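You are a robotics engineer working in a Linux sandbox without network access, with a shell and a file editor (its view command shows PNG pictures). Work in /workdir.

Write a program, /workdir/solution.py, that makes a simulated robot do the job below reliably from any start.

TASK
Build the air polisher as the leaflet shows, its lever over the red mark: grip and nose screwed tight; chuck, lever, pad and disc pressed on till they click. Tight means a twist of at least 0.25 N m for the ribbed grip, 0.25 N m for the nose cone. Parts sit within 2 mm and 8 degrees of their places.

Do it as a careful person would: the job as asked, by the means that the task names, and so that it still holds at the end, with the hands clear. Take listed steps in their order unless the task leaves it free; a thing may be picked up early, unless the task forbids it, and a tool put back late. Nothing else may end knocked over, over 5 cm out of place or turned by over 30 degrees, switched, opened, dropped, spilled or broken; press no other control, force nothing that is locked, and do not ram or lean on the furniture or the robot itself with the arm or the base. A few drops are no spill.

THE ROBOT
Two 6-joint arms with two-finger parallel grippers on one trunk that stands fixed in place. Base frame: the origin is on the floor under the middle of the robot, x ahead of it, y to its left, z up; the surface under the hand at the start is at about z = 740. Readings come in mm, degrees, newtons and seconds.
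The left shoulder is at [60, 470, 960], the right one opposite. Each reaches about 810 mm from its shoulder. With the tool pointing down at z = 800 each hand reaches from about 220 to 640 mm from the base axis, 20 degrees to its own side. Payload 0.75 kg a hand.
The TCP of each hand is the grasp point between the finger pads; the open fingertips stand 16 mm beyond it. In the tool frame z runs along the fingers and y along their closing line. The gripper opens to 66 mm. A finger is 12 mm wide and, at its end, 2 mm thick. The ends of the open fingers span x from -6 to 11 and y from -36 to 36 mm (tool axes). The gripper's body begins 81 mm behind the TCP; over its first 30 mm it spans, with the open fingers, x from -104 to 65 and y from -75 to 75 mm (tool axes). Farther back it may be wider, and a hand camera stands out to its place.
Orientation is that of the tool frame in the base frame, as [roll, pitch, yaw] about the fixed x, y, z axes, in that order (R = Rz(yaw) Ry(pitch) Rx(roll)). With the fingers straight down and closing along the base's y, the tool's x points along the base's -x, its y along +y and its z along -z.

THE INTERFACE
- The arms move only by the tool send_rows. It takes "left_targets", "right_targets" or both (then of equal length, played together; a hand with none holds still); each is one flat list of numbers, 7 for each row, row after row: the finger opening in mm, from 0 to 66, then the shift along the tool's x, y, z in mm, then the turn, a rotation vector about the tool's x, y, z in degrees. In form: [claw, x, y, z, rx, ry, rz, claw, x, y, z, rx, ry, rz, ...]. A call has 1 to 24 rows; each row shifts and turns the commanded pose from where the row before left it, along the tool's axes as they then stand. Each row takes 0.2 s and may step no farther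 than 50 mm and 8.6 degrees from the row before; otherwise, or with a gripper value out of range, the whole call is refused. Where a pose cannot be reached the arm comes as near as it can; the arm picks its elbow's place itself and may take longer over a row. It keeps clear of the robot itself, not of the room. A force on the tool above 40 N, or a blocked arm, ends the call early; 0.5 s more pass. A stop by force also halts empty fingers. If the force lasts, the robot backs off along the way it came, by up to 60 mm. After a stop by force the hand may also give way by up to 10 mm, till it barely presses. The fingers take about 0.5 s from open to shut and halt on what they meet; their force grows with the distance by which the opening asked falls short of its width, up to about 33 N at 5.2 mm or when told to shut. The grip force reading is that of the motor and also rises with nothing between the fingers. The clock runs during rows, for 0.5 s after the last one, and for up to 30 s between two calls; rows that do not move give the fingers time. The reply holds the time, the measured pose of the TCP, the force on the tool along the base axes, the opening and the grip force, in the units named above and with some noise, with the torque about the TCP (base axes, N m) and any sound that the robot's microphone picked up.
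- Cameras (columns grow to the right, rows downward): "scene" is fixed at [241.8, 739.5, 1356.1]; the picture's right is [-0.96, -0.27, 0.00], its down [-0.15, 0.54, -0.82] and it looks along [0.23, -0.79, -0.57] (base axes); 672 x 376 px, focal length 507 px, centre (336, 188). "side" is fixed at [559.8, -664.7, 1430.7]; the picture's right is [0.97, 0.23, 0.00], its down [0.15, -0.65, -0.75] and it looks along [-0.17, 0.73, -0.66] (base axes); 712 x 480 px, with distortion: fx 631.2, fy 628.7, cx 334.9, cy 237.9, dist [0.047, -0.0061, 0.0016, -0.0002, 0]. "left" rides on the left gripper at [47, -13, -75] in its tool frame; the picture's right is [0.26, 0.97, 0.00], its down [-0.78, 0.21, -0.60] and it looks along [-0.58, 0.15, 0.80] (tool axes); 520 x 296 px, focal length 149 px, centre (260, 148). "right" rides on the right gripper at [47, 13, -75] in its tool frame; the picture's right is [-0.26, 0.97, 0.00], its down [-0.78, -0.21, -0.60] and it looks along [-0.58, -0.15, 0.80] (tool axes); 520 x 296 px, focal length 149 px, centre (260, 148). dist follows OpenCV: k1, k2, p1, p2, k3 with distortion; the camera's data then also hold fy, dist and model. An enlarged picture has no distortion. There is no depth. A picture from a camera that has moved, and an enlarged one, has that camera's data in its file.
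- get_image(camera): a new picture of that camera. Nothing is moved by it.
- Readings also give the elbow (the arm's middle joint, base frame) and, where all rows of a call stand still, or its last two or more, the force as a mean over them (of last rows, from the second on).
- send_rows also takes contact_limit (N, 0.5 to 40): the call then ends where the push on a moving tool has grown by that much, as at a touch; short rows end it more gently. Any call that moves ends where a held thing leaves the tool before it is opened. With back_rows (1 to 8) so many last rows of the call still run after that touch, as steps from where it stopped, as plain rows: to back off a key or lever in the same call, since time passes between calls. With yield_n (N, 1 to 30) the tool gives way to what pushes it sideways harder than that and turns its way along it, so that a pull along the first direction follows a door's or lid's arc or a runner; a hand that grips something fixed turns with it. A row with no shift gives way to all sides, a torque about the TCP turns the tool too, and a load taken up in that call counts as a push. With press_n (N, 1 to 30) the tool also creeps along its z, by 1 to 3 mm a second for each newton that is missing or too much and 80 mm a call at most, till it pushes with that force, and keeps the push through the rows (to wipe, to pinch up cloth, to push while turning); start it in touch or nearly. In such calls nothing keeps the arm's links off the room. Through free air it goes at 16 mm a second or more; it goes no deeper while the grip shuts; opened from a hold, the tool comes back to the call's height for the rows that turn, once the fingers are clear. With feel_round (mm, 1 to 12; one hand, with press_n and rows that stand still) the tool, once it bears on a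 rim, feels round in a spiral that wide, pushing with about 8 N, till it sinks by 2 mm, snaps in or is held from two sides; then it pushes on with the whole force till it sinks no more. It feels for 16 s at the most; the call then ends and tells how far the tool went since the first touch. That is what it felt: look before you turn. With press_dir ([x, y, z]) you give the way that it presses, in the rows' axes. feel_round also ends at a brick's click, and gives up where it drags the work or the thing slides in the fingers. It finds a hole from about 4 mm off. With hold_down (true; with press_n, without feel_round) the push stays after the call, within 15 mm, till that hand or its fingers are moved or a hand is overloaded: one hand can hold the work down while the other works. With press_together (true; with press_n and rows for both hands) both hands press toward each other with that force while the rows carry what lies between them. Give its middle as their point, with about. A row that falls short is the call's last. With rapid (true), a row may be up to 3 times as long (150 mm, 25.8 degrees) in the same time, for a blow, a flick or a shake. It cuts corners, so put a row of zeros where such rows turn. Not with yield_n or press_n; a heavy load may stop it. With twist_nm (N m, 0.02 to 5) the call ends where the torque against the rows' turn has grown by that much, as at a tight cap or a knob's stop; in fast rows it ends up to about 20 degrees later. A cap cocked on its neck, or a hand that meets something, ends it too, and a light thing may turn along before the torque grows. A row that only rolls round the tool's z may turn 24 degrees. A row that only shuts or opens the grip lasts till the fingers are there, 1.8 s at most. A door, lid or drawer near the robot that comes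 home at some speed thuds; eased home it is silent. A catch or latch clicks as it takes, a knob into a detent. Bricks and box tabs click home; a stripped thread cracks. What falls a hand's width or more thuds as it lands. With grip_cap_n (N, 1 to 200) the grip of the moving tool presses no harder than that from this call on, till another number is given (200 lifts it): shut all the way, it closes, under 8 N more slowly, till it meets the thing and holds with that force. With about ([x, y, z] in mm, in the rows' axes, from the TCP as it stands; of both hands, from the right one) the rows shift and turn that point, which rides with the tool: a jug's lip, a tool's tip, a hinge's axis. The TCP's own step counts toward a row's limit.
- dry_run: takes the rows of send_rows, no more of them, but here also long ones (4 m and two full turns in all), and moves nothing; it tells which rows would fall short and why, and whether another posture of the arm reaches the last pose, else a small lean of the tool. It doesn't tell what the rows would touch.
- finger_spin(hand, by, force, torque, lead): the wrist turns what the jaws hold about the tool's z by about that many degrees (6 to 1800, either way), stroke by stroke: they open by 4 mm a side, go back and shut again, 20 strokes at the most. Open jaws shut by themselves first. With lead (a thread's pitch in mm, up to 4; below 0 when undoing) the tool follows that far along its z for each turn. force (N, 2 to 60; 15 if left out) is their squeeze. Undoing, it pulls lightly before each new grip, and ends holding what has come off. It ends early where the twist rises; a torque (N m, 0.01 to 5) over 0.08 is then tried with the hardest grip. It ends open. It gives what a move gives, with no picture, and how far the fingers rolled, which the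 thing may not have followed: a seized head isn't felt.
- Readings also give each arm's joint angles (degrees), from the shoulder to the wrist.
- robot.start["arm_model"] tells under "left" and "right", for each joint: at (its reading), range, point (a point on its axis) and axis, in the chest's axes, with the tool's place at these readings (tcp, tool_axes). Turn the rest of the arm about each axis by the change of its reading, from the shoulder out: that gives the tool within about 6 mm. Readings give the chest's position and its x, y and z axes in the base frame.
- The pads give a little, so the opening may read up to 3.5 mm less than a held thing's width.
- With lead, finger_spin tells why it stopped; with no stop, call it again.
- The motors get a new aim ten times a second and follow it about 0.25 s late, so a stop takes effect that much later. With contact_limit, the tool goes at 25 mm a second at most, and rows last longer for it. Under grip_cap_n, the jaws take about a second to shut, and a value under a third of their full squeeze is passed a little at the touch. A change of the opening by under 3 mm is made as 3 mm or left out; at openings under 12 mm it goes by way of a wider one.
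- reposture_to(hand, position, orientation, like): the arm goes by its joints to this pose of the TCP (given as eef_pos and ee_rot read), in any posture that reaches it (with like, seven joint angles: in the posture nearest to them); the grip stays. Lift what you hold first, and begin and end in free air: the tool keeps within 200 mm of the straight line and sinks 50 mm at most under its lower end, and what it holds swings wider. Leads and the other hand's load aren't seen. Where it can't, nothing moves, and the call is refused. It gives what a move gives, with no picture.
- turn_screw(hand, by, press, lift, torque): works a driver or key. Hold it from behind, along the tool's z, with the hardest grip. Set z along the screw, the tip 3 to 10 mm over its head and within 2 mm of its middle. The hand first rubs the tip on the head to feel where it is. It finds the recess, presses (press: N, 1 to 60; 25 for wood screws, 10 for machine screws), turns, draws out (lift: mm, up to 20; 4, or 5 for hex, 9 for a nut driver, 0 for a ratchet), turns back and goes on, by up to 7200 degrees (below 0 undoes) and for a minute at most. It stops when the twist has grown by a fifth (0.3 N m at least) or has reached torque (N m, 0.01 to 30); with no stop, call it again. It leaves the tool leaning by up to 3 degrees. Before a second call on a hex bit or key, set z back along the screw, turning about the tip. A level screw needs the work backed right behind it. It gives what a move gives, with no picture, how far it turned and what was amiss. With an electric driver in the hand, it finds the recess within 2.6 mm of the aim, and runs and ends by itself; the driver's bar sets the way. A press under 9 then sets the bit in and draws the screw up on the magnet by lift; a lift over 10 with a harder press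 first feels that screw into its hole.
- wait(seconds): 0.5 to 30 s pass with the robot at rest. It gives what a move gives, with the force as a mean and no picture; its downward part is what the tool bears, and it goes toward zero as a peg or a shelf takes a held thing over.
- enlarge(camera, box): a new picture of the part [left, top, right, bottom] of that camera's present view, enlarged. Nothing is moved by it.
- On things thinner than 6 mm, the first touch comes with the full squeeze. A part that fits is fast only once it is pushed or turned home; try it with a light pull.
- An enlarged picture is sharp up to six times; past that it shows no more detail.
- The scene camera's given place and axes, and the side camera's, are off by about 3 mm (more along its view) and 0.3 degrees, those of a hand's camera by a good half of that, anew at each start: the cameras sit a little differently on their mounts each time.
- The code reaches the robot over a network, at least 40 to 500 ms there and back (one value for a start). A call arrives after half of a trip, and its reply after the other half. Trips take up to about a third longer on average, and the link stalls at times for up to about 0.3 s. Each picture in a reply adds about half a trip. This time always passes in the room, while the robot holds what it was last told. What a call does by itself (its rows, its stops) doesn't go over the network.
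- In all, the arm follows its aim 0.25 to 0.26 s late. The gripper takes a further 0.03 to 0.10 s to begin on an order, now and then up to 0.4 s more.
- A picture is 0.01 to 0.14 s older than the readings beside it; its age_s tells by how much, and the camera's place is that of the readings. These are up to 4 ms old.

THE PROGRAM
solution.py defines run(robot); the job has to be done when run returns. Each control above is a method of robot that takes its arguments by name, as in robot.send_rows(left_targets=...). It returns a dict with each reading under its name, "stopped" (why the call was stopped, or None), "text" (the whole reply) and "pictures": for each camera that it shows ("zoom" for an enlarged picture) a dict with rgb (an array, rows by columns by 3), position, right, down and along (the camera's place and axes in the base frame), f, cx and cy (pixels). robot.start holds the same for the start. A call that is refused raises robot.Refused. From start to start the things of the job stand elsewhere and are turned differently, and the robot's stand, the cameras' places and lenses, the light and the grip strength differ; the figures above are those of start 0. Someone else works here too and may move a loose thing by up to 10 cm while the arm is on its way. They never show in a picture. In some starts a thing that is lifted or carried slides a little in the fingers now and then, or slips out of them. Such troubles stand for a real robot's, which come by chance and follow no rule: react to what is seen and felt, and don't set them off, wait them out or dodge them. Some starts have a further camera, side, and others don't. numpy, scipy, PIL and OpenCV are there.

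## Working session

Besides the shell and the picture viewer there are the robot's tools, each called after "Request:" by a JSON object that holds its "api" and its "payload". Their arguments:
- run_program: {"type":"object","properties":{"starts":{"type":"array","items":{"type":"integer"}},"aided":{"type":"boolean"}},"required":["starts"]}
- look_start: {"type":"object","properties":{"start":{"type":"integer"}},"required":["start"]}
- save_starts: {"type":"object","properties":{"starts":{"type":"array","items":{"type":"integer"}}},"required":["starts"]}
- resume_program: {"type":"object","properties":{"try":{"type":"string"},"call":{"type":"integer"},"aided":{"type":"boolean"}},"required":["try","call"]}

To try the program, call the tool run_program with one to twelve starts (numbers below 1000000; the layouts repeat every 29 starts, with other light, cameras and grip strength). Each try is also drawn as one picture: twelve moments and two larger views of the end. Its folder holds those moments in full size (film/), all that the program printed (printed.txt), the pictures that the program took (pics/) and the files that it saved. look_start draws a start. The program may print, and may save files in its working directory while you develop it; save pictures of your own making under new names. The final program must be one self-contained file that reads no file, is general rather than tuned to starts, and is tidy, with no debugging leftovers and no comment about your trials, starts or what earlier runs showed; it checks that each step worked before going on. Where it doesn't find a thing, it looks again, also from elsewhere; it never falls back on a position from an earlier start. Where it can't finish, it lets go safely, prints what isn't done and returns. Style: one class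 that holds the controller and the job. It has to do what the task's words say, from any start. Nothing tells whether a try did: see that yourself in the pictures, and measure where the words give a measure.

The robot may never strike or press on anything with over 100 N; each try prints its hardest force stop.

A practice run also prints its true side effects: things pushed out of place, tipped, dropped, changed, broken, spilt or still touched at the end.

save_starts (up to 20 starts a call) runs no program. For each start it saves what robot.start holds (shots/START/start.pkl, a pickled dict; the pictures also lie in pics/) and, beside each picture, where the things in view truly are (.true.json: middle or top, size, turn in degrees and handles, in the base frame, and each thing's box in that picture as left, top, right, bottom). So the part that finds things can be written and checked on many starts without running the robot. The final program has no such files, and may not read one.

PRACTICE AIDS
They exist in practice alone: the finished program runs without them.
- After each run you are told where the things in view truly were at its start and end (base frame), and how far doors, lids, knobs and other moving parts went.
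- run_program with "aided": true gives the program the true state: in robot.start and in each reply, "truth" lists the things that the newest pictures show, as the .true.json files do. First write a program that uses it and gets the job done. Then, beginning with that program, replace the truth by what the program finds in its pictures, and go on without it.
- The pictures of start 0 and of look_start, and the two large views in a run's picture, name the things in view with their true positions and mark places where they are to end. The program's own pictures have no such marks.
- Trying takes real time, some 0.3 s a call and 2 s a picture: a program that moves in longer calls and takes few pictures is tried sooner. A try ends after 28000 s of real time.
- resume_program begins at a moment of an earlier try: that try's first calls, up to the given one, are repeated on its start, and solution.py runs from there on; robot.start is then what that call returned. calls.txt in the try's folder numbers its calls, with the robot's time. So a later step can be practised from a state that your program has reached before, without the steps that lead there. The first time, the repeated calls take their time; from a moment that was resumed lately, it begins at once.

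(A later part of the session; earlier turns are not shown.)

```bash
cd /workdir; cat src/d_sight.py src/e_chain.py src/f_plan.py
```

```text
# ---------------------------------------------------------------- fitting shapes to pictures

BINS = 8


def frame(name, local, parent=None, form=None):
    """A rigid thing: its pose in its parent, and its shape if it has one."""
    return SimpleNamespace(name=name, local=local, parent=parent, form=form, slot=None)


def world(thing):
    return thing.local if thing.parent is None else world(thing.parent) @ thing.local


def lineage(thing):
    return [] if thing is None else [thing] + lineage(thing.parent)


def among(thing, things):
    return any(thing is each for each in things)


def count_of(samples):
    return sum(len(sample.points) for sample in samples)


def view_of(picture, camera):
    """A picture made ready for fitting: colour gradients, and edge strength by direction."""
    image = cv2.GaussianBlur(np.asarray(picture["rgb"], np.float32), (0, 0), 0.9)
    gx, gy = (cv2.Sobel(image, cv2.CV_32F, *order, scale=0.125) for order in ((1, 0), (0, 1)))
    xx, yy, xy = ((a * b).mean(axis=2) for a, b in ((gx, gx), (gy, gy), (gx, gy)))
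    floor = 0.7 + 1.5 * np.sqrt(np.median(xx + yy)) + 0.012 * cv2.blur(image.mean(axis=2), (7, 7))
    tensor = np.dstack([xx - yy, 2 * xy]) / (floor ** 2)[..., None]
    return SimpleNamespace(camera=camera, f=float(picture["f"]), rgb=picture["rgb"], gx=gx, gy=gy, floor=floor,
                           centre=np.array([picture["cx"], picture["cy"]]) - 0.5, size=np.array(image.shape[1::-1]),
                           tensor=tensor, maps={})


def edge_maps(view, blur):
    """For each direction, how near each pixel is to an edge of that direction."""
    if blur not in view.maps:
        layers = []
        for angle in np.arange(BINS) * 2 * np.pi / BINS:
            along = view.tensor @ np.float32([np.cos(angle), np.sin(angle)])
            power = np.maximum(2.5 * along - 1.5 * np.linalg.norm(view.tensor, axis=2), 0)
            layer = cv2.GaussianBlur(1 - 1 / np.sqrt(1 + 0.5 * power), (0, 0), blur)
            layers.append(layer - cv2.GaussianBlur(layer, (0, 0), 2 * blur + 3))
        view.maps[blur] = np.pad(np.array(layers) * np.hypot(1, blur / 1.5), ((0, 0), (1, 1), (1, 1)))
    return view.maps[blur]


def project(view, points):
    local = carry(inverse(world(view.camera)), points)
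    return local[..., :2] / np.maximum(local[..., 2:], 1e-3) * view.f + view.centre, local[..., 2]


def ray_of(view, pixels):
    camera = world(view.camera)
    flat = (np.asarray(pixels, float) - view.centre) / view.f
    return camera[:3, 3], flat @ camera[:3, :2].T + camera[:3, 2]


def colour_at(view, point):
    """The mean colour around a point, as shares of red, green and blue."""
    patch = cv2.getRectSubPix(np.float32(view.rgb), (3, 3), tuple(project(view, point)[0])).mean(axis=(0, 1))
    return patch / (patch.sum() + 1)


def visible_edges(view, things, covers, pitch=4.0, margin=0):
    """Samples, about pitch pixels apart, of those edges of the things that the view should show."""
    eye = world(view.camera)[:3, 3]
    samples = []
    for thing in things:
        place = world(thing)
        points, tangents, outward, labels = outline_of(thing.form, carry(inverse(place), eye))
        pixels, depth = project(view, carry(place, points))
        length = np.linalg.norm(project(view, carry(place, points + tangents * SPACING))[0] - pixels, axis=1)
        keep = (depth > 20) & (pixels > 2 - margin).all(axis=1) & (pixels < view.size - 3 + margin).all(axis=1)
        keep &= np.diff(np.floor(np.cumsum(np.minimum(length, pitch)) / pitch), prepend=0) > 0
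        keep = np.flatnonzero(keep)
        lifted = carry(place, points + 0.25 * outward)
        for cover in [thing] + [each for each in covers if each is not thing]:
            if len(keep):
                back = inverse(world(cover))
                keep = keep[~hides(cover.form, carry(back, lifted[keep]), carry(back, eye))]
        if len(keep):
            samples.append(SimpleNamespace(view=view, thing=thing, points=points[keep], tangents=tangents[keep],
                                           labels=labels[keep]))
    return samples


def linearise(sample, free):
    """Pixels, edge normals, depths, and how the pixels move with each free frame's twist."""
    view, place = sample.view, world(sample.thing)
    camera = world(view.camera)
    points = carry(place, sample.points)
    pixels, depth = project(view, points)
    flat = (pixels - view.centre) / view.f
    gain = (camera[:3, :2].T[None] - flat[:, :, None] * camera[:3, 2]) * (view.f / depth)[:, None, None]
    along = unit(np.einsum("nij,nj->ni", gain, sample.tangents @ place[:3, :3].T))
    jacobian = np.zeros((len(points), 2, 6 * len(free)))
    carried, seeing = lineage(sample.thing), lineage(view.camera)
    for index, thing in enumerate(free):
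        sign = among(thing, carried) - among(thing, seeing)
        if sign:
            axes = world(thing)
            local = gain @ axes[:3, :3]
            jacobian[:, :, 6 * index:6 * index + 3] = sign * local
            jacobian[:, :, 6 * index + 3:6 * index + 6] = sign * np.cross(carry(inverse(axes), points)[:, None], local)
    return pixels, along[:, ::-1] * (1, -1), depth, jacobian


def nearest_edges(view, pixels, normals, reach):
    """Along each normal: the offset of the likeliest edge in the picture and its strength (0 to 1)."""
    offsets = np.arange(-np.ceil(reach * 2 + 1.5), np.ceil(reach * 2 + 1.5) + 0.1, 0.5)
    tangents = normals[:, ::-1] * (1, -1)
    gx = gy = 0
    for slide in (-1.2, 1.2):
        spots = (pixels + slide * tangents)[:, None] + offsets[:, None] * normals[:, None]
        u, v = np.float32(spots[..., 0]), np.float32(spots[..., 1])
        gx = gx + 0.5 * cv2.remap(view.gx, u, v, cv2.INTER_CUBIC)
        gy = gy + 0.5 * cv2.remap(view.gy, u, v, cv2.INTER_CUBIC)
    across = ((gx * normals[:, :1, None] + gy * normals[:, 1:, None]) ** 2).mean(axis=2)
    along = ((gx * tangents[:, :1, None] + gy * tangents[:, 1:, None]) ** 2).mean(axis=2)
    floor = cv2.remap(view.floor, u, v, cv2.INTER_LINEAR, borderMode=cv2.BORDER_REPLICATE)
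    strength = 1 - 1 / np.sqrt(1 + 0.5 * np.maximum(across - 4 * along, 0) / floor ** 2)
    size = np.sqrt(across)
    before, middle, after = size[:, :-2], size[:, 1:-1], size[:, 2:]
    peak = (middle > before) & (middle >= after)
    exact = offsets[1:-1] + 0.25 * (before - after) / np.minimum(before - 2 * middle + after, -1e-9)
    strength = np.where(peak, strength[:, 1:-1], 0)
    best = np.argmax(strength * size[:, 1:-1] ** 0.25 * np.exp(-0.5 * (exact / reach) ** 2), axis=1)
    rows = np.arange(len(best))
    return np.where(strength[rows, best] > 0, exact[rows, best], 0), strength[rows, best]


def nudge(free, twists):
    for thing, twist in zip(free, np.reshape(twists, (-1, 6))):
        thing.local = thing.local @ step_of(twist)


def edge_noise(view, depth):
    """Pixels by which one sample may be off; neighbours err together, which the factor allows for."""
    return 2.5 * np.hypot(0.35, 0.1 * view.f / depth)


def refine(samples, free, priors, cov, reaches):
    """Gauss-Newton on the free frames, from their priors and the edges; gives the joint covariance."""
    stiffness = np.linalg.inv(cov)
    for reach in reaches:
        offset = np.concatenate([twist_between(prior, thing.local) for prior, thing in zip(priors, free)])
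        rows = [(np.zeros((0, len(offset))), np.zeros(0), np.zeros(0), np.zeros(0))]
        for sample in samples:
            pixels, normals, depth, jacobian = linearise(sample, free)
            width = np.maximum(reach, 0.2 * sample.view.f / np.median(depth))
            gap, strength = nearest_edges(sample.view, pixels, normals, width)
            rows.append((np.einsum("ni,nij->nj", normals, jacobian), gap,
                         strength / edge_noise(sample.view, depth) ** 2, np.full(len(gap), width)))
        slope, gap, trust, width = (np.concatenate(column) for column in zip(*rows))
        change = np.zeros(len(offset))
        for _ in range(3):
            weight = trust / (1 + ((gap - slope @ change) / (0.9 * width)) ** 2) ** 2
            normal = stiffness + slope.T @ (slope * weight[:, None])
            change = np.linalg.solve(normal, slope.T @ (weight * gap) - stiffness @ offset)
        nudge(free, change)
    return np.linalg.inv(normal)


def agreement(samples):
    """Per sample: how well an edge in the picture bears it out (0 to 1)."""
    scores = [np.zeros(0)]
    for sample in samples:
        pixels, normals, depth, _ = linearise(sample, [])
        width = max(1.0, 0.3 * sample.view.f / np.median(depth))
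        gap, strength = nearest_edges(sample.view, pixels, normals, width)
        scores.append(strength * np.exp(-0.5 * (gap / width) ** 2))
    return np.concatenate(scores)


def search(samples, free, cov, tries=3):
    """Moves the free frames to where the samples of one view fit best, within their uncertainty."""
    view = samples[0].view
    pixels, normals, _, jacobian = (np.concatenate(column) for column in zip(*(linearise(s, free) for s in samples)))
    every = slice(None, None, len(pixels) // 350 + 1)
    pixels, normals, jacobian = pixels[every], normals[every], jacobian[every]
    bins = np.rint(np.arctan2(normals[:, 1], normals[:, 0]) / np.pi * BINS).astype(int) % BINS
    root = np.linalg.cholesky(cov)
    moves = (jacobian @ root).reshape(2 * len(pixels), -1)
    _, sizes, modes = np.linalg.svd(moves / np.sqrt(len(pixels)), full_matrices=False)
    modes, sizes = modes[sizes > 0.4], sizes[sizes > 0.4]
    if not len(sizes):
        return
    moves = np.float32(moves @ modes.T)
    chance = np.random.default_rng(0)

    def merit(guesses, blur):
        spots = (np.float32(guesses) @ moves.T).reshape(len(guesses), -1, 2) + np.float32(pixels + 1.5)
        u, v = (np.clip(spots[..., k], 0, view.size[k] + 1).astype(np.int32) for k in (0, 1))
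        return edge_maps(view, blur)[bins, v, u].mean(axis=1) - 0.002 * (guesses ** 2).sum(axis=1)

    blur = float(np.clip(np.rint(max(sizes[0] / 8, sizes[min(2, len(sizes) - 1)] / 3)), 2, 5))
    guesses = chance.standard_normal((5000, len(sizes))) * np.where(sizes > 0.5 * sizes[0], 1.6, 1.0)
    guesses[0] = 0
    guesses = guesses[np.argsort(-merit(guesses, blur))]
    priors, results = [thing.local for thing in free], []
    for _ in range(tries):
        best = guesses[0]
        guesses = guesses[np.linalg.norm((guesses - best) * sizes, axis=1) > 2.5 * blur]
        for level in (blur, blur, 2.0, 2.0, 1.0, 1.0):
            crowd = best + chance.standard_normal((300, len(sizes))) * np.minimum(0.8 * level / sizes, 0.8)
            crowd[0] = best
            best = crowd[np.argsort(-merit(crowd, level))[:8]].mean(axis=0)
        nudge(free, root @ modes.T @ best)
        refine(samples, free, priors, cov, (3, 2, 1.5, 1))
        offset = np.concatenate([twist_between(prior, thing.local) for prior, thing in zip(priors, free)])
        doubt = 0.002 * (np.linalg.solve(root, offset) ** 2).sum()
        results.append((agreement(samples).mean() - doubt, [thing.local for thing in free]))
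        for thing, prior in zip(free, priors):
            thing.local = prior
        if not len(guesses):
            break
    for thing, local in zip(free, max(results, key=lambda result: result[0])[1]):
        thing.local = local


def scan(view, root, things, centre, radius, yaws, keep=4):
    """Likely poses of a frame with its things, level and within a radius of the centre, the best first."""
    back = inverse(world(view.camera))
    scale = view.f / max(carry(back, centre)[2], 80)
    blur = float(np.clip(np.rint(radius * scale / 60), 1, 3))
    stride = 1.3 * blur / scale
    ticks = np.arange(-radius, radius + stride, stride)
    shifts = np.stack(np.meshgrid(ticks, ticks, [0.0]), axis=-1).reshape(-1, 3)
    shifts = shifts[np.linalg.norm(shifts, axis=1) <= radius]
    layers, moved = edge_maps(view, blur), np.float32(shifts @ back[:3, :3].T)
    kept, parent, merits = root.local, np.eye(4) if root.parent is None else world(root.parent), []
    for yaw in yaws:
        root.local = inverse(parent) @ pose(centre, yaw=yaw)
        samples = visible_edges(view, things, things, margin=1000)
        points = np.concatenate([carry(back @ world(sample.thing), sample.points) for sample in samples])
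        normals = np.concatenate([linearise(sample, [])[1] for sample in samples])
        every = slice(None, None, len(points) // 200 + 1)
        bins = np.rint(np.arctan2(normals[every, 1], normals[every, 0]) / np.pi * BINS).astype(int) % BINS
        x, y, z = (moved[:, None, k] + np.float32(points[every, k]) for k in range(3))
        gain = np.float32(view.f) / np.maximum(z, 1)
        u, v = (np.clip(each * gain + np.float32(view.centre[k] + 1.5), 0, view.size[k] + 1).astype(np.int32)
                for k, each in enumerate((x, y)))
        merits.append(layers[bins, v, u].mean(axis=1))
    root.local, merits, found = kept, np.array(merits), []
    for _ in range(keep):
        row, column = np.unravel_index(np.argmax(merits), merits.shape)
        found.append(pose(centre + shifts[column], yaw=yaws[row]))
        merits[np.ix_(abs(wrap(yaws - yaws[row])) < 15 * DEG, np.linalg.norm(shifts - shifts[column], axis=1) < 4 * stride)] = -1
    return found


# ---------------------------------------------------------------- arm kinematics

JOINTS = [0, 1, 3, 4, 5, 6]


def chain_of(start, hand):
    """The arm's joint axes in the base frame, at the angles that its model gives."""
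    model, chest = start["arm_model"][hand], pose(start["chest position"], square(np.transpose(start["chest axes"])))
    return SimpleNamespace(
        angles=np.array(model["at"])[JOINTS] * DEG, limits=np.array(model["range"])[JOINTS] * DEG,
        points=carry(chest, np.array(model["point"])[JOINTS]), axes=unit(np.array(model["axis"])[JOINTS] @ chest[:3, :3].T),
        tool=chest @ pose(model["tcp"], square(np.transpose(model["tool_axes"]))))


def forward(chain, angles):
    """The tool's pose, and the twist along its own axes for a turn of each joint."""
    place, axes, points = np.eye(4), [], []
    for axis, point, change in zip(chain.axes, chain.points, angles - chain.angles):
        axes.append(place[:3, :3] @ axis)
        points.append(carry(place, point))
        rotation = turn(axis * change)
        place = place @ pose(point - rotation @ point, rotation)
    place = place @ chain.tool
    shifts = np.cross(axes, place[:3, 3] - np.array(points))
    return place, np.vstack([(shifts @ place[:3, :3]).T, (np.array(axes) @ place[:3, :3]).T])


def backward(chain, target, angles):
    """Joint angles for a pose, from nearby ones, and by how many mm they miss it."""
    scale = np.array([1, 1, 1, 200, 200, 200])
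    for _ in range(40):
        place, jacobian = forward(chain, angles)
        gap, slope = twist_between(place, target) * scale, jacobian * scale[:, None]
        if np.linalg.norm(gap) < 0.005:
            break
        change = np.linalg.solve(slope.T @ slope + 4 * np.eye(6), slope.T @ gap)
        angles = angles + change * min(1, 0.4 / np.abs(change).max())
    return angles, np.linalg.norm(gap)


# ---------------------------------------------------------------- the steps of the leaflet

TIP = np.array([3.5, 0, 12.5])
PAD = np.array([2.5, 0, 7.0])
AXIS, PIN_HOLE = (0, 0, 0), (20, 0, 0)
PIN_TOP, SHAFT_TOP = ("pin", (0, 0, 70)), ("rotor", (0, 0, 91))


def step(name, width, spot, held_at, base, seat, mates, **options):
    """One part's way into the polisher.

    The jaws take it by width, with their spot at its point held_at. It ends at seat on the part base.
    On the way each mate, (its point, another part, that part's point), has to meet. Options: keyed, if its
    turn matters; flat, if the jaws have to close along its y; aside, from where it comes down beside the
    assembly; let_go, how high over its seat it is released; within, how well it has to be centred.
    """
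    usual = dict(keyed=False, flat=False, aside=None, let_go=0.7, within=1.6)
    return SimpleNamespace(name=name, width=width, spot=spot, held_at=np.array(held_at, float), base=base,
                           seat=seat if np.ndim(seat) == 2 else pose(seat), mates=mates, **{**usual, **options})


def vane_step(index):
    slot = pose(yaw=index * np.pi / 2)
    return step(f"vane {index + 1}", 3, TIP, (-3.4, 0, 36), "rotor", slot @ pose((-10.7, 0, 0)),
                [(AXIS, "rotor", carry(slot, (-11.5, 0, 40)))], keyed=True, flat=True, aside=(-10, 0, 0), let_go=14, within=2.5)


STEPS = {each.name: each for each in [
    step("tail", 47.8, TIP, (0, 0, 23), "fixture", (0, 0, 32), [((0, 0, -22), "fixture", (0, 0, 28))], keyed=True),
    step("lower bearing", 22, TIP, (0, 0, 10), "tail", (0, 0, 27), [(AXIS, "tail", (0, 0, 31))]),
    step("ring", 56.4, TIP, (0, 0, 6.6), "tail", (0, 0, 15), [(AXIS, "tail", (0, 0, 31))]),
    step("pin", 5, PAD, (0, 0, 48), "tail", (20, 0, 17), [(AXIS, "tail", (20, 0, 31))]),
    step("lower plate", 47.8, TIP, (0, 0, 6.6), "tail", (0, 0, 31),
         [(PIN_HOLE, *PIN_TOP), (AXIS, "lower bearing", (0, 0, 12))], keyed=True),
    step("rotor", 8, PAD, (0, 0, 66), "tail", (0, 0, 39), [((0, 0, -11), "lower bearing", (0, 0, 12))]),
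    step("cylinder", 47.8, PAD, (0, 0, 30), "tail", (0, 0, 39), [(PIN_HOLE, *PIN_TOP)], keyed=True),
    *map(vane_step, range(4)),
    step("upper plate", 47.8, TIP, (0, 0, 6.6), "tail", (0, 0, 79), [(PIN_HOLE, *PIN_TOP)], keyed=True),
    step("upper bearing", 22, TIP, (0, 0, 10), "tail", (0, 0, 79), [(AXIS, *SHAFT_TOP), (AXIS, "upper plate", (0, 0, 8))], let_go=4),
    step("spacer", 16, TIP, (0, 0, 11), "tail", (0, 0, 91), [(AXIS, *SHAFT_TOP)], let_go=2),
    step("grip", 56.4, PAD, (0, 0, 65), "tail", (0, 0, 23), [(AXIS, "upper plate", (0, 0, 8))], let_go=4),
    step("nose", 56.4, TIP, (0, 0, 17.5), "tail", (0, 0, 90), [(AXIS, "spacer", (0, 0, 16)), (AXIS, "grip", (0, 0, 76))], let_go=4),
    step("lever", 13, PAD, (-3, 0, 35), "tail", (-36, 0, 15), [((0, 0, -10), "tail", (-36, 0, 15))], keyed=True, flat=True, aside=(-10, 0, 0)),
    step("chuck", 20, PAD, (0, 0, 20), "tail", (0, 0, 114), [(AXIS, *SHAFT_TOP)]),
    step("pad", 46, TIP, (0, 0, 17), "chuck", (0, 0, 26), [((0, 0, -11), "chuck", (0, 0, 26))]),
    step("disc", 50.6, TIP, (0, 0, 15), "pad", (0, 0, 11), [(AXIS, "pad", (0, 0, 19))]),
]}
```

```bash
cd /workdir; sed -n 1,380p src/g_robot.py
```

```text
# ---------------------------------------------------------------- controller and job

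OPEN = 66.0
START_LAG = False
SIDES = {"left": 1, "right": -1}
PLAY = spread(0.5, 0.25)
BAND_TOP = np.array([0.13, 0.5, 0.5, 0.15, -0.15, 0.1]) * DEG
HALF_BAND = np.array([0.13, 0.83, 0.33, 0.12, 0.12, 0.15]) * DEG
LOAD_SHARE = np.array([0, 0.0125, 0, 0, 0, 0])
JITTER = np.array([0.05, 0.14, 0.22, 0.1, 0.2, 0.1]) * DEG
CREEP = np.array([0.06, 0.3, 0.25, 0.15, 0.2, 0.15]) * DEG
DRAG_DRIFT = np.array([0.01, 0.15, 0.08, 0.05, 0.05, 0.02, 0.01, 0.08, 0.03, 0.01, 0.01, 0.01, 0, 0, 0]) * DEG


class Trouble(Exception):
    """A step did not work."""


class Polisher:
    """Keeps track of arms and parts, steers the arms, and builds the polisher."""

    def __init__(self, robot):
        self.robot, self.reply, self.chance = robot, robot.start, np.random.default_rng(0)
        self.cov, self.tracked, self.things, self.built = np.zeros((0, 0)), [], {}, []
        self.arms = {hand: self.make_arm(hand) for hand in SIDES}

    # ------------------------------------------------------------ what is known, and how well

    def make_arm(self, hand):
        start = self.robot.start
        chain, read = chain_of(start, hand), read_pose(start, hand)
        mount = inverse(read) @ picture_pose(start["pictures"][hand])
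        base = frame("base", np.eye(4))
        tool = frame("tool", read, base)
        arm = SimpleNamespace(
            hand=hand, side=SIDES[hand], chain=chain, base=base, tool=tool, camera=frame("camera", mount, tool), mount=mount,
            lens={key: start["pictures"][hand][key] for key in ("f", "cx", "cy")}, size=start["pictures"][hand]["rgb"].shape[1::-1],
            fingers=[frame("finger", np.eye(4), tool, finger_body(side)) for side in (-1, 1)],
            palm=frame("palm", np.eye(4), tool, SHAPES["palm"]), shoulder=chain.points[1],
            angles=chain.angles, offsets=np.zeros(6), play=np.eye(4), slot=None, width=OPEN, claw=OPEN, aim=read, held=None,
            drag=np.zeros(15), drag_cov=np.diag((3 * DRAG_DRIFT) ** 2))
        self.doubt(arm, np.eye(6) * (2 * DEG) ** 2)
        self.doubt(base, spread(2.0, 0.1, pose(arm.shoulder)))
        self.doubt(tool, PLAY)
        self.doubt(arm.camera, spread(1.8, 0.2))
        self.tracked += [base, arm.camera]
        self.note(arm, read, start[hand + "_grip_width"])
        arm.aim = self.aim_at(arm, arm.angles, 0) if START_LAG else read
        return arm

    def doubt(self, thing, cov):
        """Replaces what is known about how far a thing may be off."""
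        if thing.slot is None:
            thing.slot = slice(len(self.cov), len(self.cov) + 6)
            self.cov = np.pad(self.cov, (0, 6))
        self.cov[thing.slot] = self.cov[:, thing.slot] = 0
        self.cov[thing.slot, thing.slot] = cov

    def loosen(self, thing, cov):
        self.cov[thing.slot, thing.slot] += cov

    def add(self, name, kind, local, parent, cov):
        thing = self.things[name] = frame(name, local, parent, SHAPES[kind])
        thing.kind = kind
        self.tracked.append(thing)
        self.doubt(thing, cov)
        return thing

    def hand_over(self, thing, parent, cov, place=None):
        """Makes a thing part of another from now on."""
        place = world(thing) if place is None else place
        thing.parent, thing.local = parent, place if parent is None else inverse(world(parent)) @ place
        self.doubt(thing, cov)

    def note(self, arm, read, width=None):
        """Takes in a reading. The play between reading and truth is forgotten as the joints move."""
        angles = backward(arm.chain, read, arm.angles)[0]
        keep, slot = np.exp(-np.abs(angles - arm.angles).sum() / (40 * DEG)), arm.tool.slot
        self.cov[slot] *= keep
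        self.cov[:, slot] *= keep
        self.cov[slot, slot] += (1 - keep ** 2) * PLAY
        arm.angles, arm.play = angles, step_of(keep * twist_between(np.eye(4), arm.play))
        arm.tool.local = forward(arm.chain, angles + arm.offsets)[0] @ arm.play
        if width is not None:
            arm.width = width
            for finger, side in zip(arm.fingers, (-1, 1)):
                finger.local = pose((0, side * width / 2, 0))

    def linkage(self, free):
        """How the free frames' twists follow from all unknowns."""
        link = np.zeros((len(free), 6, len(self.cov)))
        for rows, thing in zip(link, free):
            rows[:, thing.slot] = np.eye(6)
            for arm in self.arms.values():
                if thing is arm.tool:
                    rows[:, arm.slot] = forward(arm.chain, arm.angles + arm.offsets)[1]
        return link.reshape(-1, len(self.cov))

    def absorb(self, free, priors, link, posterior):
        """Passes the outcome of a fit on to all unknowns."""
        prior = link @ self.cov @ link.T
        gain = np.linalg.solve(prior, link @ self.cov).T
        change = gain @ np.concatenate([twist_between(first, thing.local) for first, thing in zip(priors, free)])
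        self.cov -= gain @ (prior - posterior) @ gain.T
        self.cov = (self.cov + self.cov.T) / 2
        for thing in self.tracked:
            if not among(thing, free):
                nudge([thing], change[thing.slot])
        for arm in self.arms.values():
            arm.offsets = arm.offsets + change[arm.slot]
            rigid = forward(arm.chain, arm.angles + arm.offsets)[0]
            if not among(arm.tool, free):
                arm.tool.local = rigid @ arm.play @ step_of(change[arm.tool.slot])
            arm.play = inverse(rigid) @ arm.tool.local

    # ------------------------------------------------------------ looking

    def look(self, arm, point, span):
        """A view from a hand's camera, enlarged till it is about span mm high around a point."""
        local = carry(inverse(world(arm.camera)), point)
        depth, size = max(local[2], 20), np.array(arm.size, float)
        half = size / 2 / np.clip(size[1] * depth ** 2 / (arm.lens["f"] * span * np.hypot(depth, local[1])), 1.05, 6)
        middle = np.clip(local[:2] / depth * arm.lens["f"] + (arm.lens["cx"], arm.lens["cy"]), half, size - half)
        box = np.clip(np.concatenate([middle - half, middle + half]), 0, np.tile(size, 2))
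        picture = self.robot.enlarge(camera=arm.hand, box=box.round(2).tolist())["pictures"]["zoom"]
        self.note(arm, picture_pose(picture) @ inverse(arm.mount))
        return view_of(picture, arm.camera)

    def covers(self, view):
        hands = [each for arm in self.arms.values() for each in arm.fingers + [arm.palm] * (view.camera is not arm.camera)]
        return hands + list(self.things.values())

    def fit(self, view, things, need=0.25, covers=None, seek=True):
        """Fits things to a view. Gives how well they agree with it; under need nothing is changed."""
        covers = self.covers(view) if covers is None else covers
        samples = visible_edges(view, things, covers)
        if count_of(samples) < 12:
            return 0.0
        free = []
        for each in lineage(view.camera) + [each for sample in samples for each in lineage(sample.thing)]:
            if each.slot is not None and not among(each, free):
                free.append(each)
        link, priors = self.linkage(free), [thing.local for thing in free]
        prior = link @ self.cov @ link.T
        if seek:
            search(samples, free, prior)
        else:
            refine(samples, free, priors, prior, (4, 3, 2, 1.5))
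        samples = visible_edges(view, [sample.thing for sample in samples], covers)
        posterior = refine(samples, free, priors, prior, (1.5, 1, 1))
        score = agreement(samples).mean() if count_of(samples) >= 12 else 0.0
        self.fitted(view, samples, score, need)
        if score >= need:
            self.absorb(free, priors, link, posterior)
        else:
            for thing, first in zip(free, priors):
                thing.local = first
        return score

    def fitted(self, view, samples, score, need):
        pass

    def standing_on(self, base):
        return [thing for thing in self.things.values() if among(base, lineage(thing))]

    def pick_guess(self, views, root, guesses, cov):
        """Sets a thing, with all that stands on it, to the guessed pose that the views bear out best."""
        scores = []
        for guess in guesses:
            self.hand_over(root, root.parent, cov, guess)
            scores.append(sum(self.fit(view, self.standing_on(root), need=2, seek=False) for view in views))
        self.hand_over(root, root.parent, cov, guesses[np.argmax(scores)])

    def locate(self, view, root, centre, radius, yaws, cov, need=0.25):
        """Looks for a thing, with all that stands on it, anywhere within a radius."""
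        things, kept = self.standing_on(root), root.local
        self.pick_guess([view], root, scan(view, root, things, np.array(centre, float), radius, yaws), cov)
        if self.fit(view, things, need, seek=False) >= need:
            return True
        root.local = kept
        return False

    def calibrate(self, arm):
        """Finds how the camera sits on its mount, from the fingers in its picture."""
        edges = [frame("finger", np.eye(4), finger, finger_edges(side)) for finger, side in zip(arm.fingers, (-1, 1))]
        self.fit(self.look(arm, carry(world(arm.tool), (-12, 0, -5)), 90), edges, covers=[])

    def survey(self):
        """Finds the two boards and the fixture between them."""
        level, around = spread((40, 40, 0.3), (0.03, 0.03, 20)), np.arange(0, 360, 5) * DEG
        for arm in self.arms.values():
            self.glide(arm, pose((300, arm.side * 210, 980), leaning(-arm.side * 10 * DEG, 25 * DEG)))
            self.calibrate(arm)
            centre = np.array([450, arm.side * 190, TABLE + BOARD_TOP])
            board = self.add(arm.hand + " board", "board", pose(centre), None, level)
            for name, (kind, x, y, z, yaw) in BOARDS[arm.hand].items():
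                self.add(name, kind, pose((x, y, z), yaw=yaw * DEG), board, spread((0.6, 0.6, 0.15), (0.2, 0.2, 1)))
            if not self.locate(self.look(arm, centre - (30, 0, 0), 400), board, centre, 150, around, level):
                raise Trouble(f"the {board.name} is not to be seen")
        centre = np.mean([self.things[hand + " board"].local[:3, 3] for hand in SIDES], axis=0) + (30, 0, -BOARD_TOP)
        fixture = self.add("fixture", "fixture", pose(centre), None, level)
        for arm in self.arms.values():
            self.watch(arm, centre + UP * 90, 150)
        for arm in self.arms.values():
            view = self.look(arm, centre, 260)
            if self.locate(view, fixture, centre, 120, around, level):
                break
        else:
            raise Trouble("the fixture is not to be seen")
        ends = [colour_at(view, carry(world(fixture), (x, 0, 8))) @ (1, -1, 0) for x in (-37, 37)]
        if ends[1] > ends[0]:
            self.hand_over(fixture, None, level, world(fixture) @ pose(yaw=np.pi))
            self.fit(view, [fixture], seek=False)
        for arm in self.arms.values():
            self.fit(self.look(arm, fixture.local[:3, 3], 200), [*self.things.values()])

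    # ------------------------------------------------------------ moving

    def take_reply(self, reply):
        self.reply = reply
        for arm in self.arms.values():
            self.note(arm, read_pose(reply, arm.hand), reply[arm.hand + "_grip_width"])
        return reply

    def send(self, arm, aims, **options):
        """Plays commanded poses, one a row; the rows are rounded as the robot rounds them."""
        rows = []
        for aim in aims:
            twist = twist_between(arm.aim, aim)
            pieces = int(max(np.linalg.norm(twist[:3]) / 48, np.linalg.norm(twist[3:]) / (8.4 * DEG))) + 1
            for left in range(pieces, 0, -1):
                twist = twist_between(arm.aim, between(arm.aim, aim, 1 / left))
                shift, angle = twist[:3].round(1), (twist[3:] / DEG).round(2)
                arm.aim = arm.aim @ pose(shift, turn(angle * DEG))
                rows.append([float(arm.claw), *shift.tolist(), *angle.tolist()])
        for first in range(0, len(rows), 24):
            self.take_reply(self.robot.send_rows(**{arm.hand + "_targets": sum(rows[first:first + 24], [])}, **options))
            if self.reply["stopped"]:
                arm.aim = read_pose(self.reply, arm.hand)
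                self.forget_turn(arm)
                if "twist_nm" not in options:
                    raise Trouble(f"the {arm.hand} arm stopped: {self.reply['stopped']}")
                break
        return self.reply

    def angles_for(self, arm, target, near=None):
        """The joint readings at which the tool truly has a pose."""
        near = arm.angles if near is None else near
        angles, miss = backward(arm.chain, inverse(arm.base.local) @ target @ inverse(arm.play), near + arm.offsets)
        return angles - arm.offsets, miss

    def lag_model(self, arm, angles, ways):
        """By how much each joint trails its command, as a usual value and as rows that weigh arm.drag.

        Friction holds a joint within a band; one that moves is at the band's edge (way 1 or -1).
        arm.drag holds how middle and half width of the bands differ from the usual, and the small
        turn by which the motors' aim falls short of the command.
        """
        half = HALF_BAND + LOAD_SHARE * angles
        short = np.linalg.inv(forward(arm.chain, angles)[1])[:, 3:]
        return BAND_TOP + (ways - 1) * half, np.hstack([np.eye(6), np.eye(6) * ways, short])

    def lags(self, arm, angles, ways):
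        usual, rows = self.lag_model(arm, angles, ways)
        return usual + rows @ arm.drag

    def aim_at(self, arm, angles, ways):
        return forward(arm.chain, angles + self.lags(arm, angles, ways))[0]

    def forget_turn(self, arm):
        arm.drag[12:] = arm.drag_cov[12:] = arm.drag_cov[:, 12:] = 0
        arm.drag_cov[12:, 12:] = np.eye(3) * (0.22 * DEG) ** 2

    def learn_lags(self, arm, before, ways):
        """Kalman update of the friction bands after a move through free air."""
        lag, moved = backward(arm.chain, arm.aim, arm.angles)[0] - arm.angles, arm.angles - before
        low, high = self.lags(arm, arm.angles, -1), self.lags(arm, arm.angles, 1)
        ways = np.where(lag > high, 1, np.where(lag < low, -1, np.where(moved * ways > CREEP, ways, 0)))
        usual, rows = self.lag_model(arm, arm.angles, ways)
        noise = np.diag((JITTER + (ways == 0) * HALF_BAND * (3, 10, 3, 0.6, 0.6, 0.6)) ** 2)
        arm.drag_cov += np.diag(DRAG_DRIFT ** 2) * (0.02 + min(1, np.abs(moved).max()))
        gain = arm.drag_cov @ rows.T @ np.linalg.inv(rows @ arm.drag_cov @ rows.T + noise)
        arm.drag += gain @ (lag - usual - rows @ arm.drag)
        arm.drag_cov -= gain @ rows @ arm.drag_cov
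        arm.drag[6:12] = np.maximum(arm.drag[6:12], -0.7 * HALF_BAND)

    def follow(self, arm, path, slack=12.0, free=True, **options):
        """Moves through joint angles, one set a row; each command leads by its joint's friction, built up by slack mm a row."""
        before, ways, aims = arm.angles, np.zeros(6), []
        self.forget_turn(arm)
        for angles, ahead in zip([before, *path], path):
            ways = np.where(np.abs(ahead - angles) * len(path) > 0.05 * DEG, np.sign(ahead - angles), ways)
            aims = aims or ramp(arm.aim, self.aim_at(arm, before, ways), slack)
            aims.append(self.aim_at(arm, ahead, ways))
        self.send(arm, aims, **options)
        if free and not self.reply["stopped"]:
            self.learn_lags(arm, before, ways)

    def trace(self, arm, poses, **options):
        path = [arm.angles]
        for place in poses:
            angles, miss = self.angles_for(arm, place, path[-1])
            if miss > 3:
                raise Trouble(f"a place is out of the {arm.hand} arm's reach")
            path.append(angles)
        self.follow(arm, path[1:], **options)

    def glide(self, arm, target, pace=25.0, **options):
        """Moves the tool straight to a true pose, easing in and out; pace is in mm a row."""
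        start = world(arm.tool)
        twist = twist_between(start, target)
        count = int(1.5 * max(np.linalg.norm(twist[:3]) / pace, np.linalg.norm(twist[3:]) / (6 * DEG))) + 2
        shares = np.arange(1, count + 1) / count
        self.trace(arm, [between(start, target, share * share * (3 - 2 * share)) for share in shares], **options)

    def slope(self, arm, point):
        """How a point of the tool moves for a turn of each joint."""
        jacobian = forward(arm.chain, arm.angles + arm.offsets)[1]
        return world(arm.tool)[:3, :3] @ (jacobian[:3] + np.cross(jacobian[3:].T, point).T)

    def slant(self, arm, point):
        """The line along which the shoulder, whose friction is least sure, lifts a point by 1 mm."""
        line = self.slope(arm, point)[:, 1]
        return line / line[2]

    def steer(self, arm, point, goal, pace=2.0, free=True, **options):
        """Takes a point of the tool a short way to a goal by shifts alone, since every turn shakes the wrist.

        Each row is the shift that does best on a sample of the friction bands that are thought possible.
        """
        before, slope = arm.angles, self.slope(arm, point)
        weights = np.eye(3) + np.outer(UP, UP * 0.35 - self.slant(arm, point))
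        lead = np.linalg.inv(forward(arm.chain, before)[1])[:, :3] @ arm.aim[:3, :3].T
        lag = backward(arm.chain, arm.aim, before)[0] - before
        drags = self.chance.multivariate_normal(arm.drag, arm.drag_cov, 32, check_valid="ignore")
        low, high = (usual + drags @ rows.T for usual, rows in (self.lag_model(arm, before, way) for way in (-1, 1)))
        low, high = np.minimum(low, lag), np.maximum(high, lag)
        gap, moved, shift, aims = goal - carry(world(arm.tool), point), np.zeros((32, 6)), np.zeros(3), []
        count = int(np.linalg.norm(gap) / pace) + 1
        for row in range(count):
            last, rough = shift, self.chance.normal(0, 0.25, (32, 3)) @ lead.T
            for width in (2 + pace, 1.5, 0.5, 0.2):
                shifts = shift + self.chance.normal(0, width, (200, 3)) * (np.arange(200) > 0)[:, None]
                commands = (lag + shifts @ lead.T)[:, None] + rough
                outcomes = np.clip(moved, commands - high, commands - low)
                misses = (outcomes @ slope.T - gap * (row + 1) / count) @ weights
                best = np.argmin((misses ** 2).sum(axis=2).mean(axis=1) + 0.002 * ((shifts - last) ** 2).sum(axis=1))
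                shift = shifts[best]
            moved = outcomes[best]
            aims.append(shifted(arm.aim, shift))
        self.send(arm, aims, **options)
        if free:
            self.learn_lags(arm, before, np.sign(arm.angles - before))

    def settle(self, arm, point, goal, tolerance, depth=1.0, tries=8, free=True):
        """Steers till a point of the tool is near its goal, sideways and in depth."""
        for attempt in range(tries + 1):
            gap = goal - carry(world(arm.tool), point)
            side = np.linalg.norm(gap - gap[2] * self.slant(arm, point))
            good = side < tolerance * (1 + attempt / 8) and abs(gap[2]) < depth * (1 + attempt / 16)
            if good or attempt == tries:
                return good
            self.steer(arm, point, goal, free=free)

    def lower(self, arm, point, goal, near=0.7):
        """Steers a point of the tool down to a goal in short stages. Gives up where something bears it."""
        owed = 0.0
        while owed < 6:
            height = carry(world(arm.tool), point)[2] - goal[2]
            if height < near:
                return True
            wanted = min(height + 0.5, 9 - owed)
            self.steer(arm, point, goal + UP * (height - wanted), free=False)
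            made = height - carry(world(arm.tool), point)[2] + goal[2]
            owed = max(0.0, owed * (0.4 if made > 1.5 else 1) + wanted - made)
        return False

    def grip(self, arm, claw, **options):
        arm.claw = claw
        self.send(arm, [arm.aim], **options)
```

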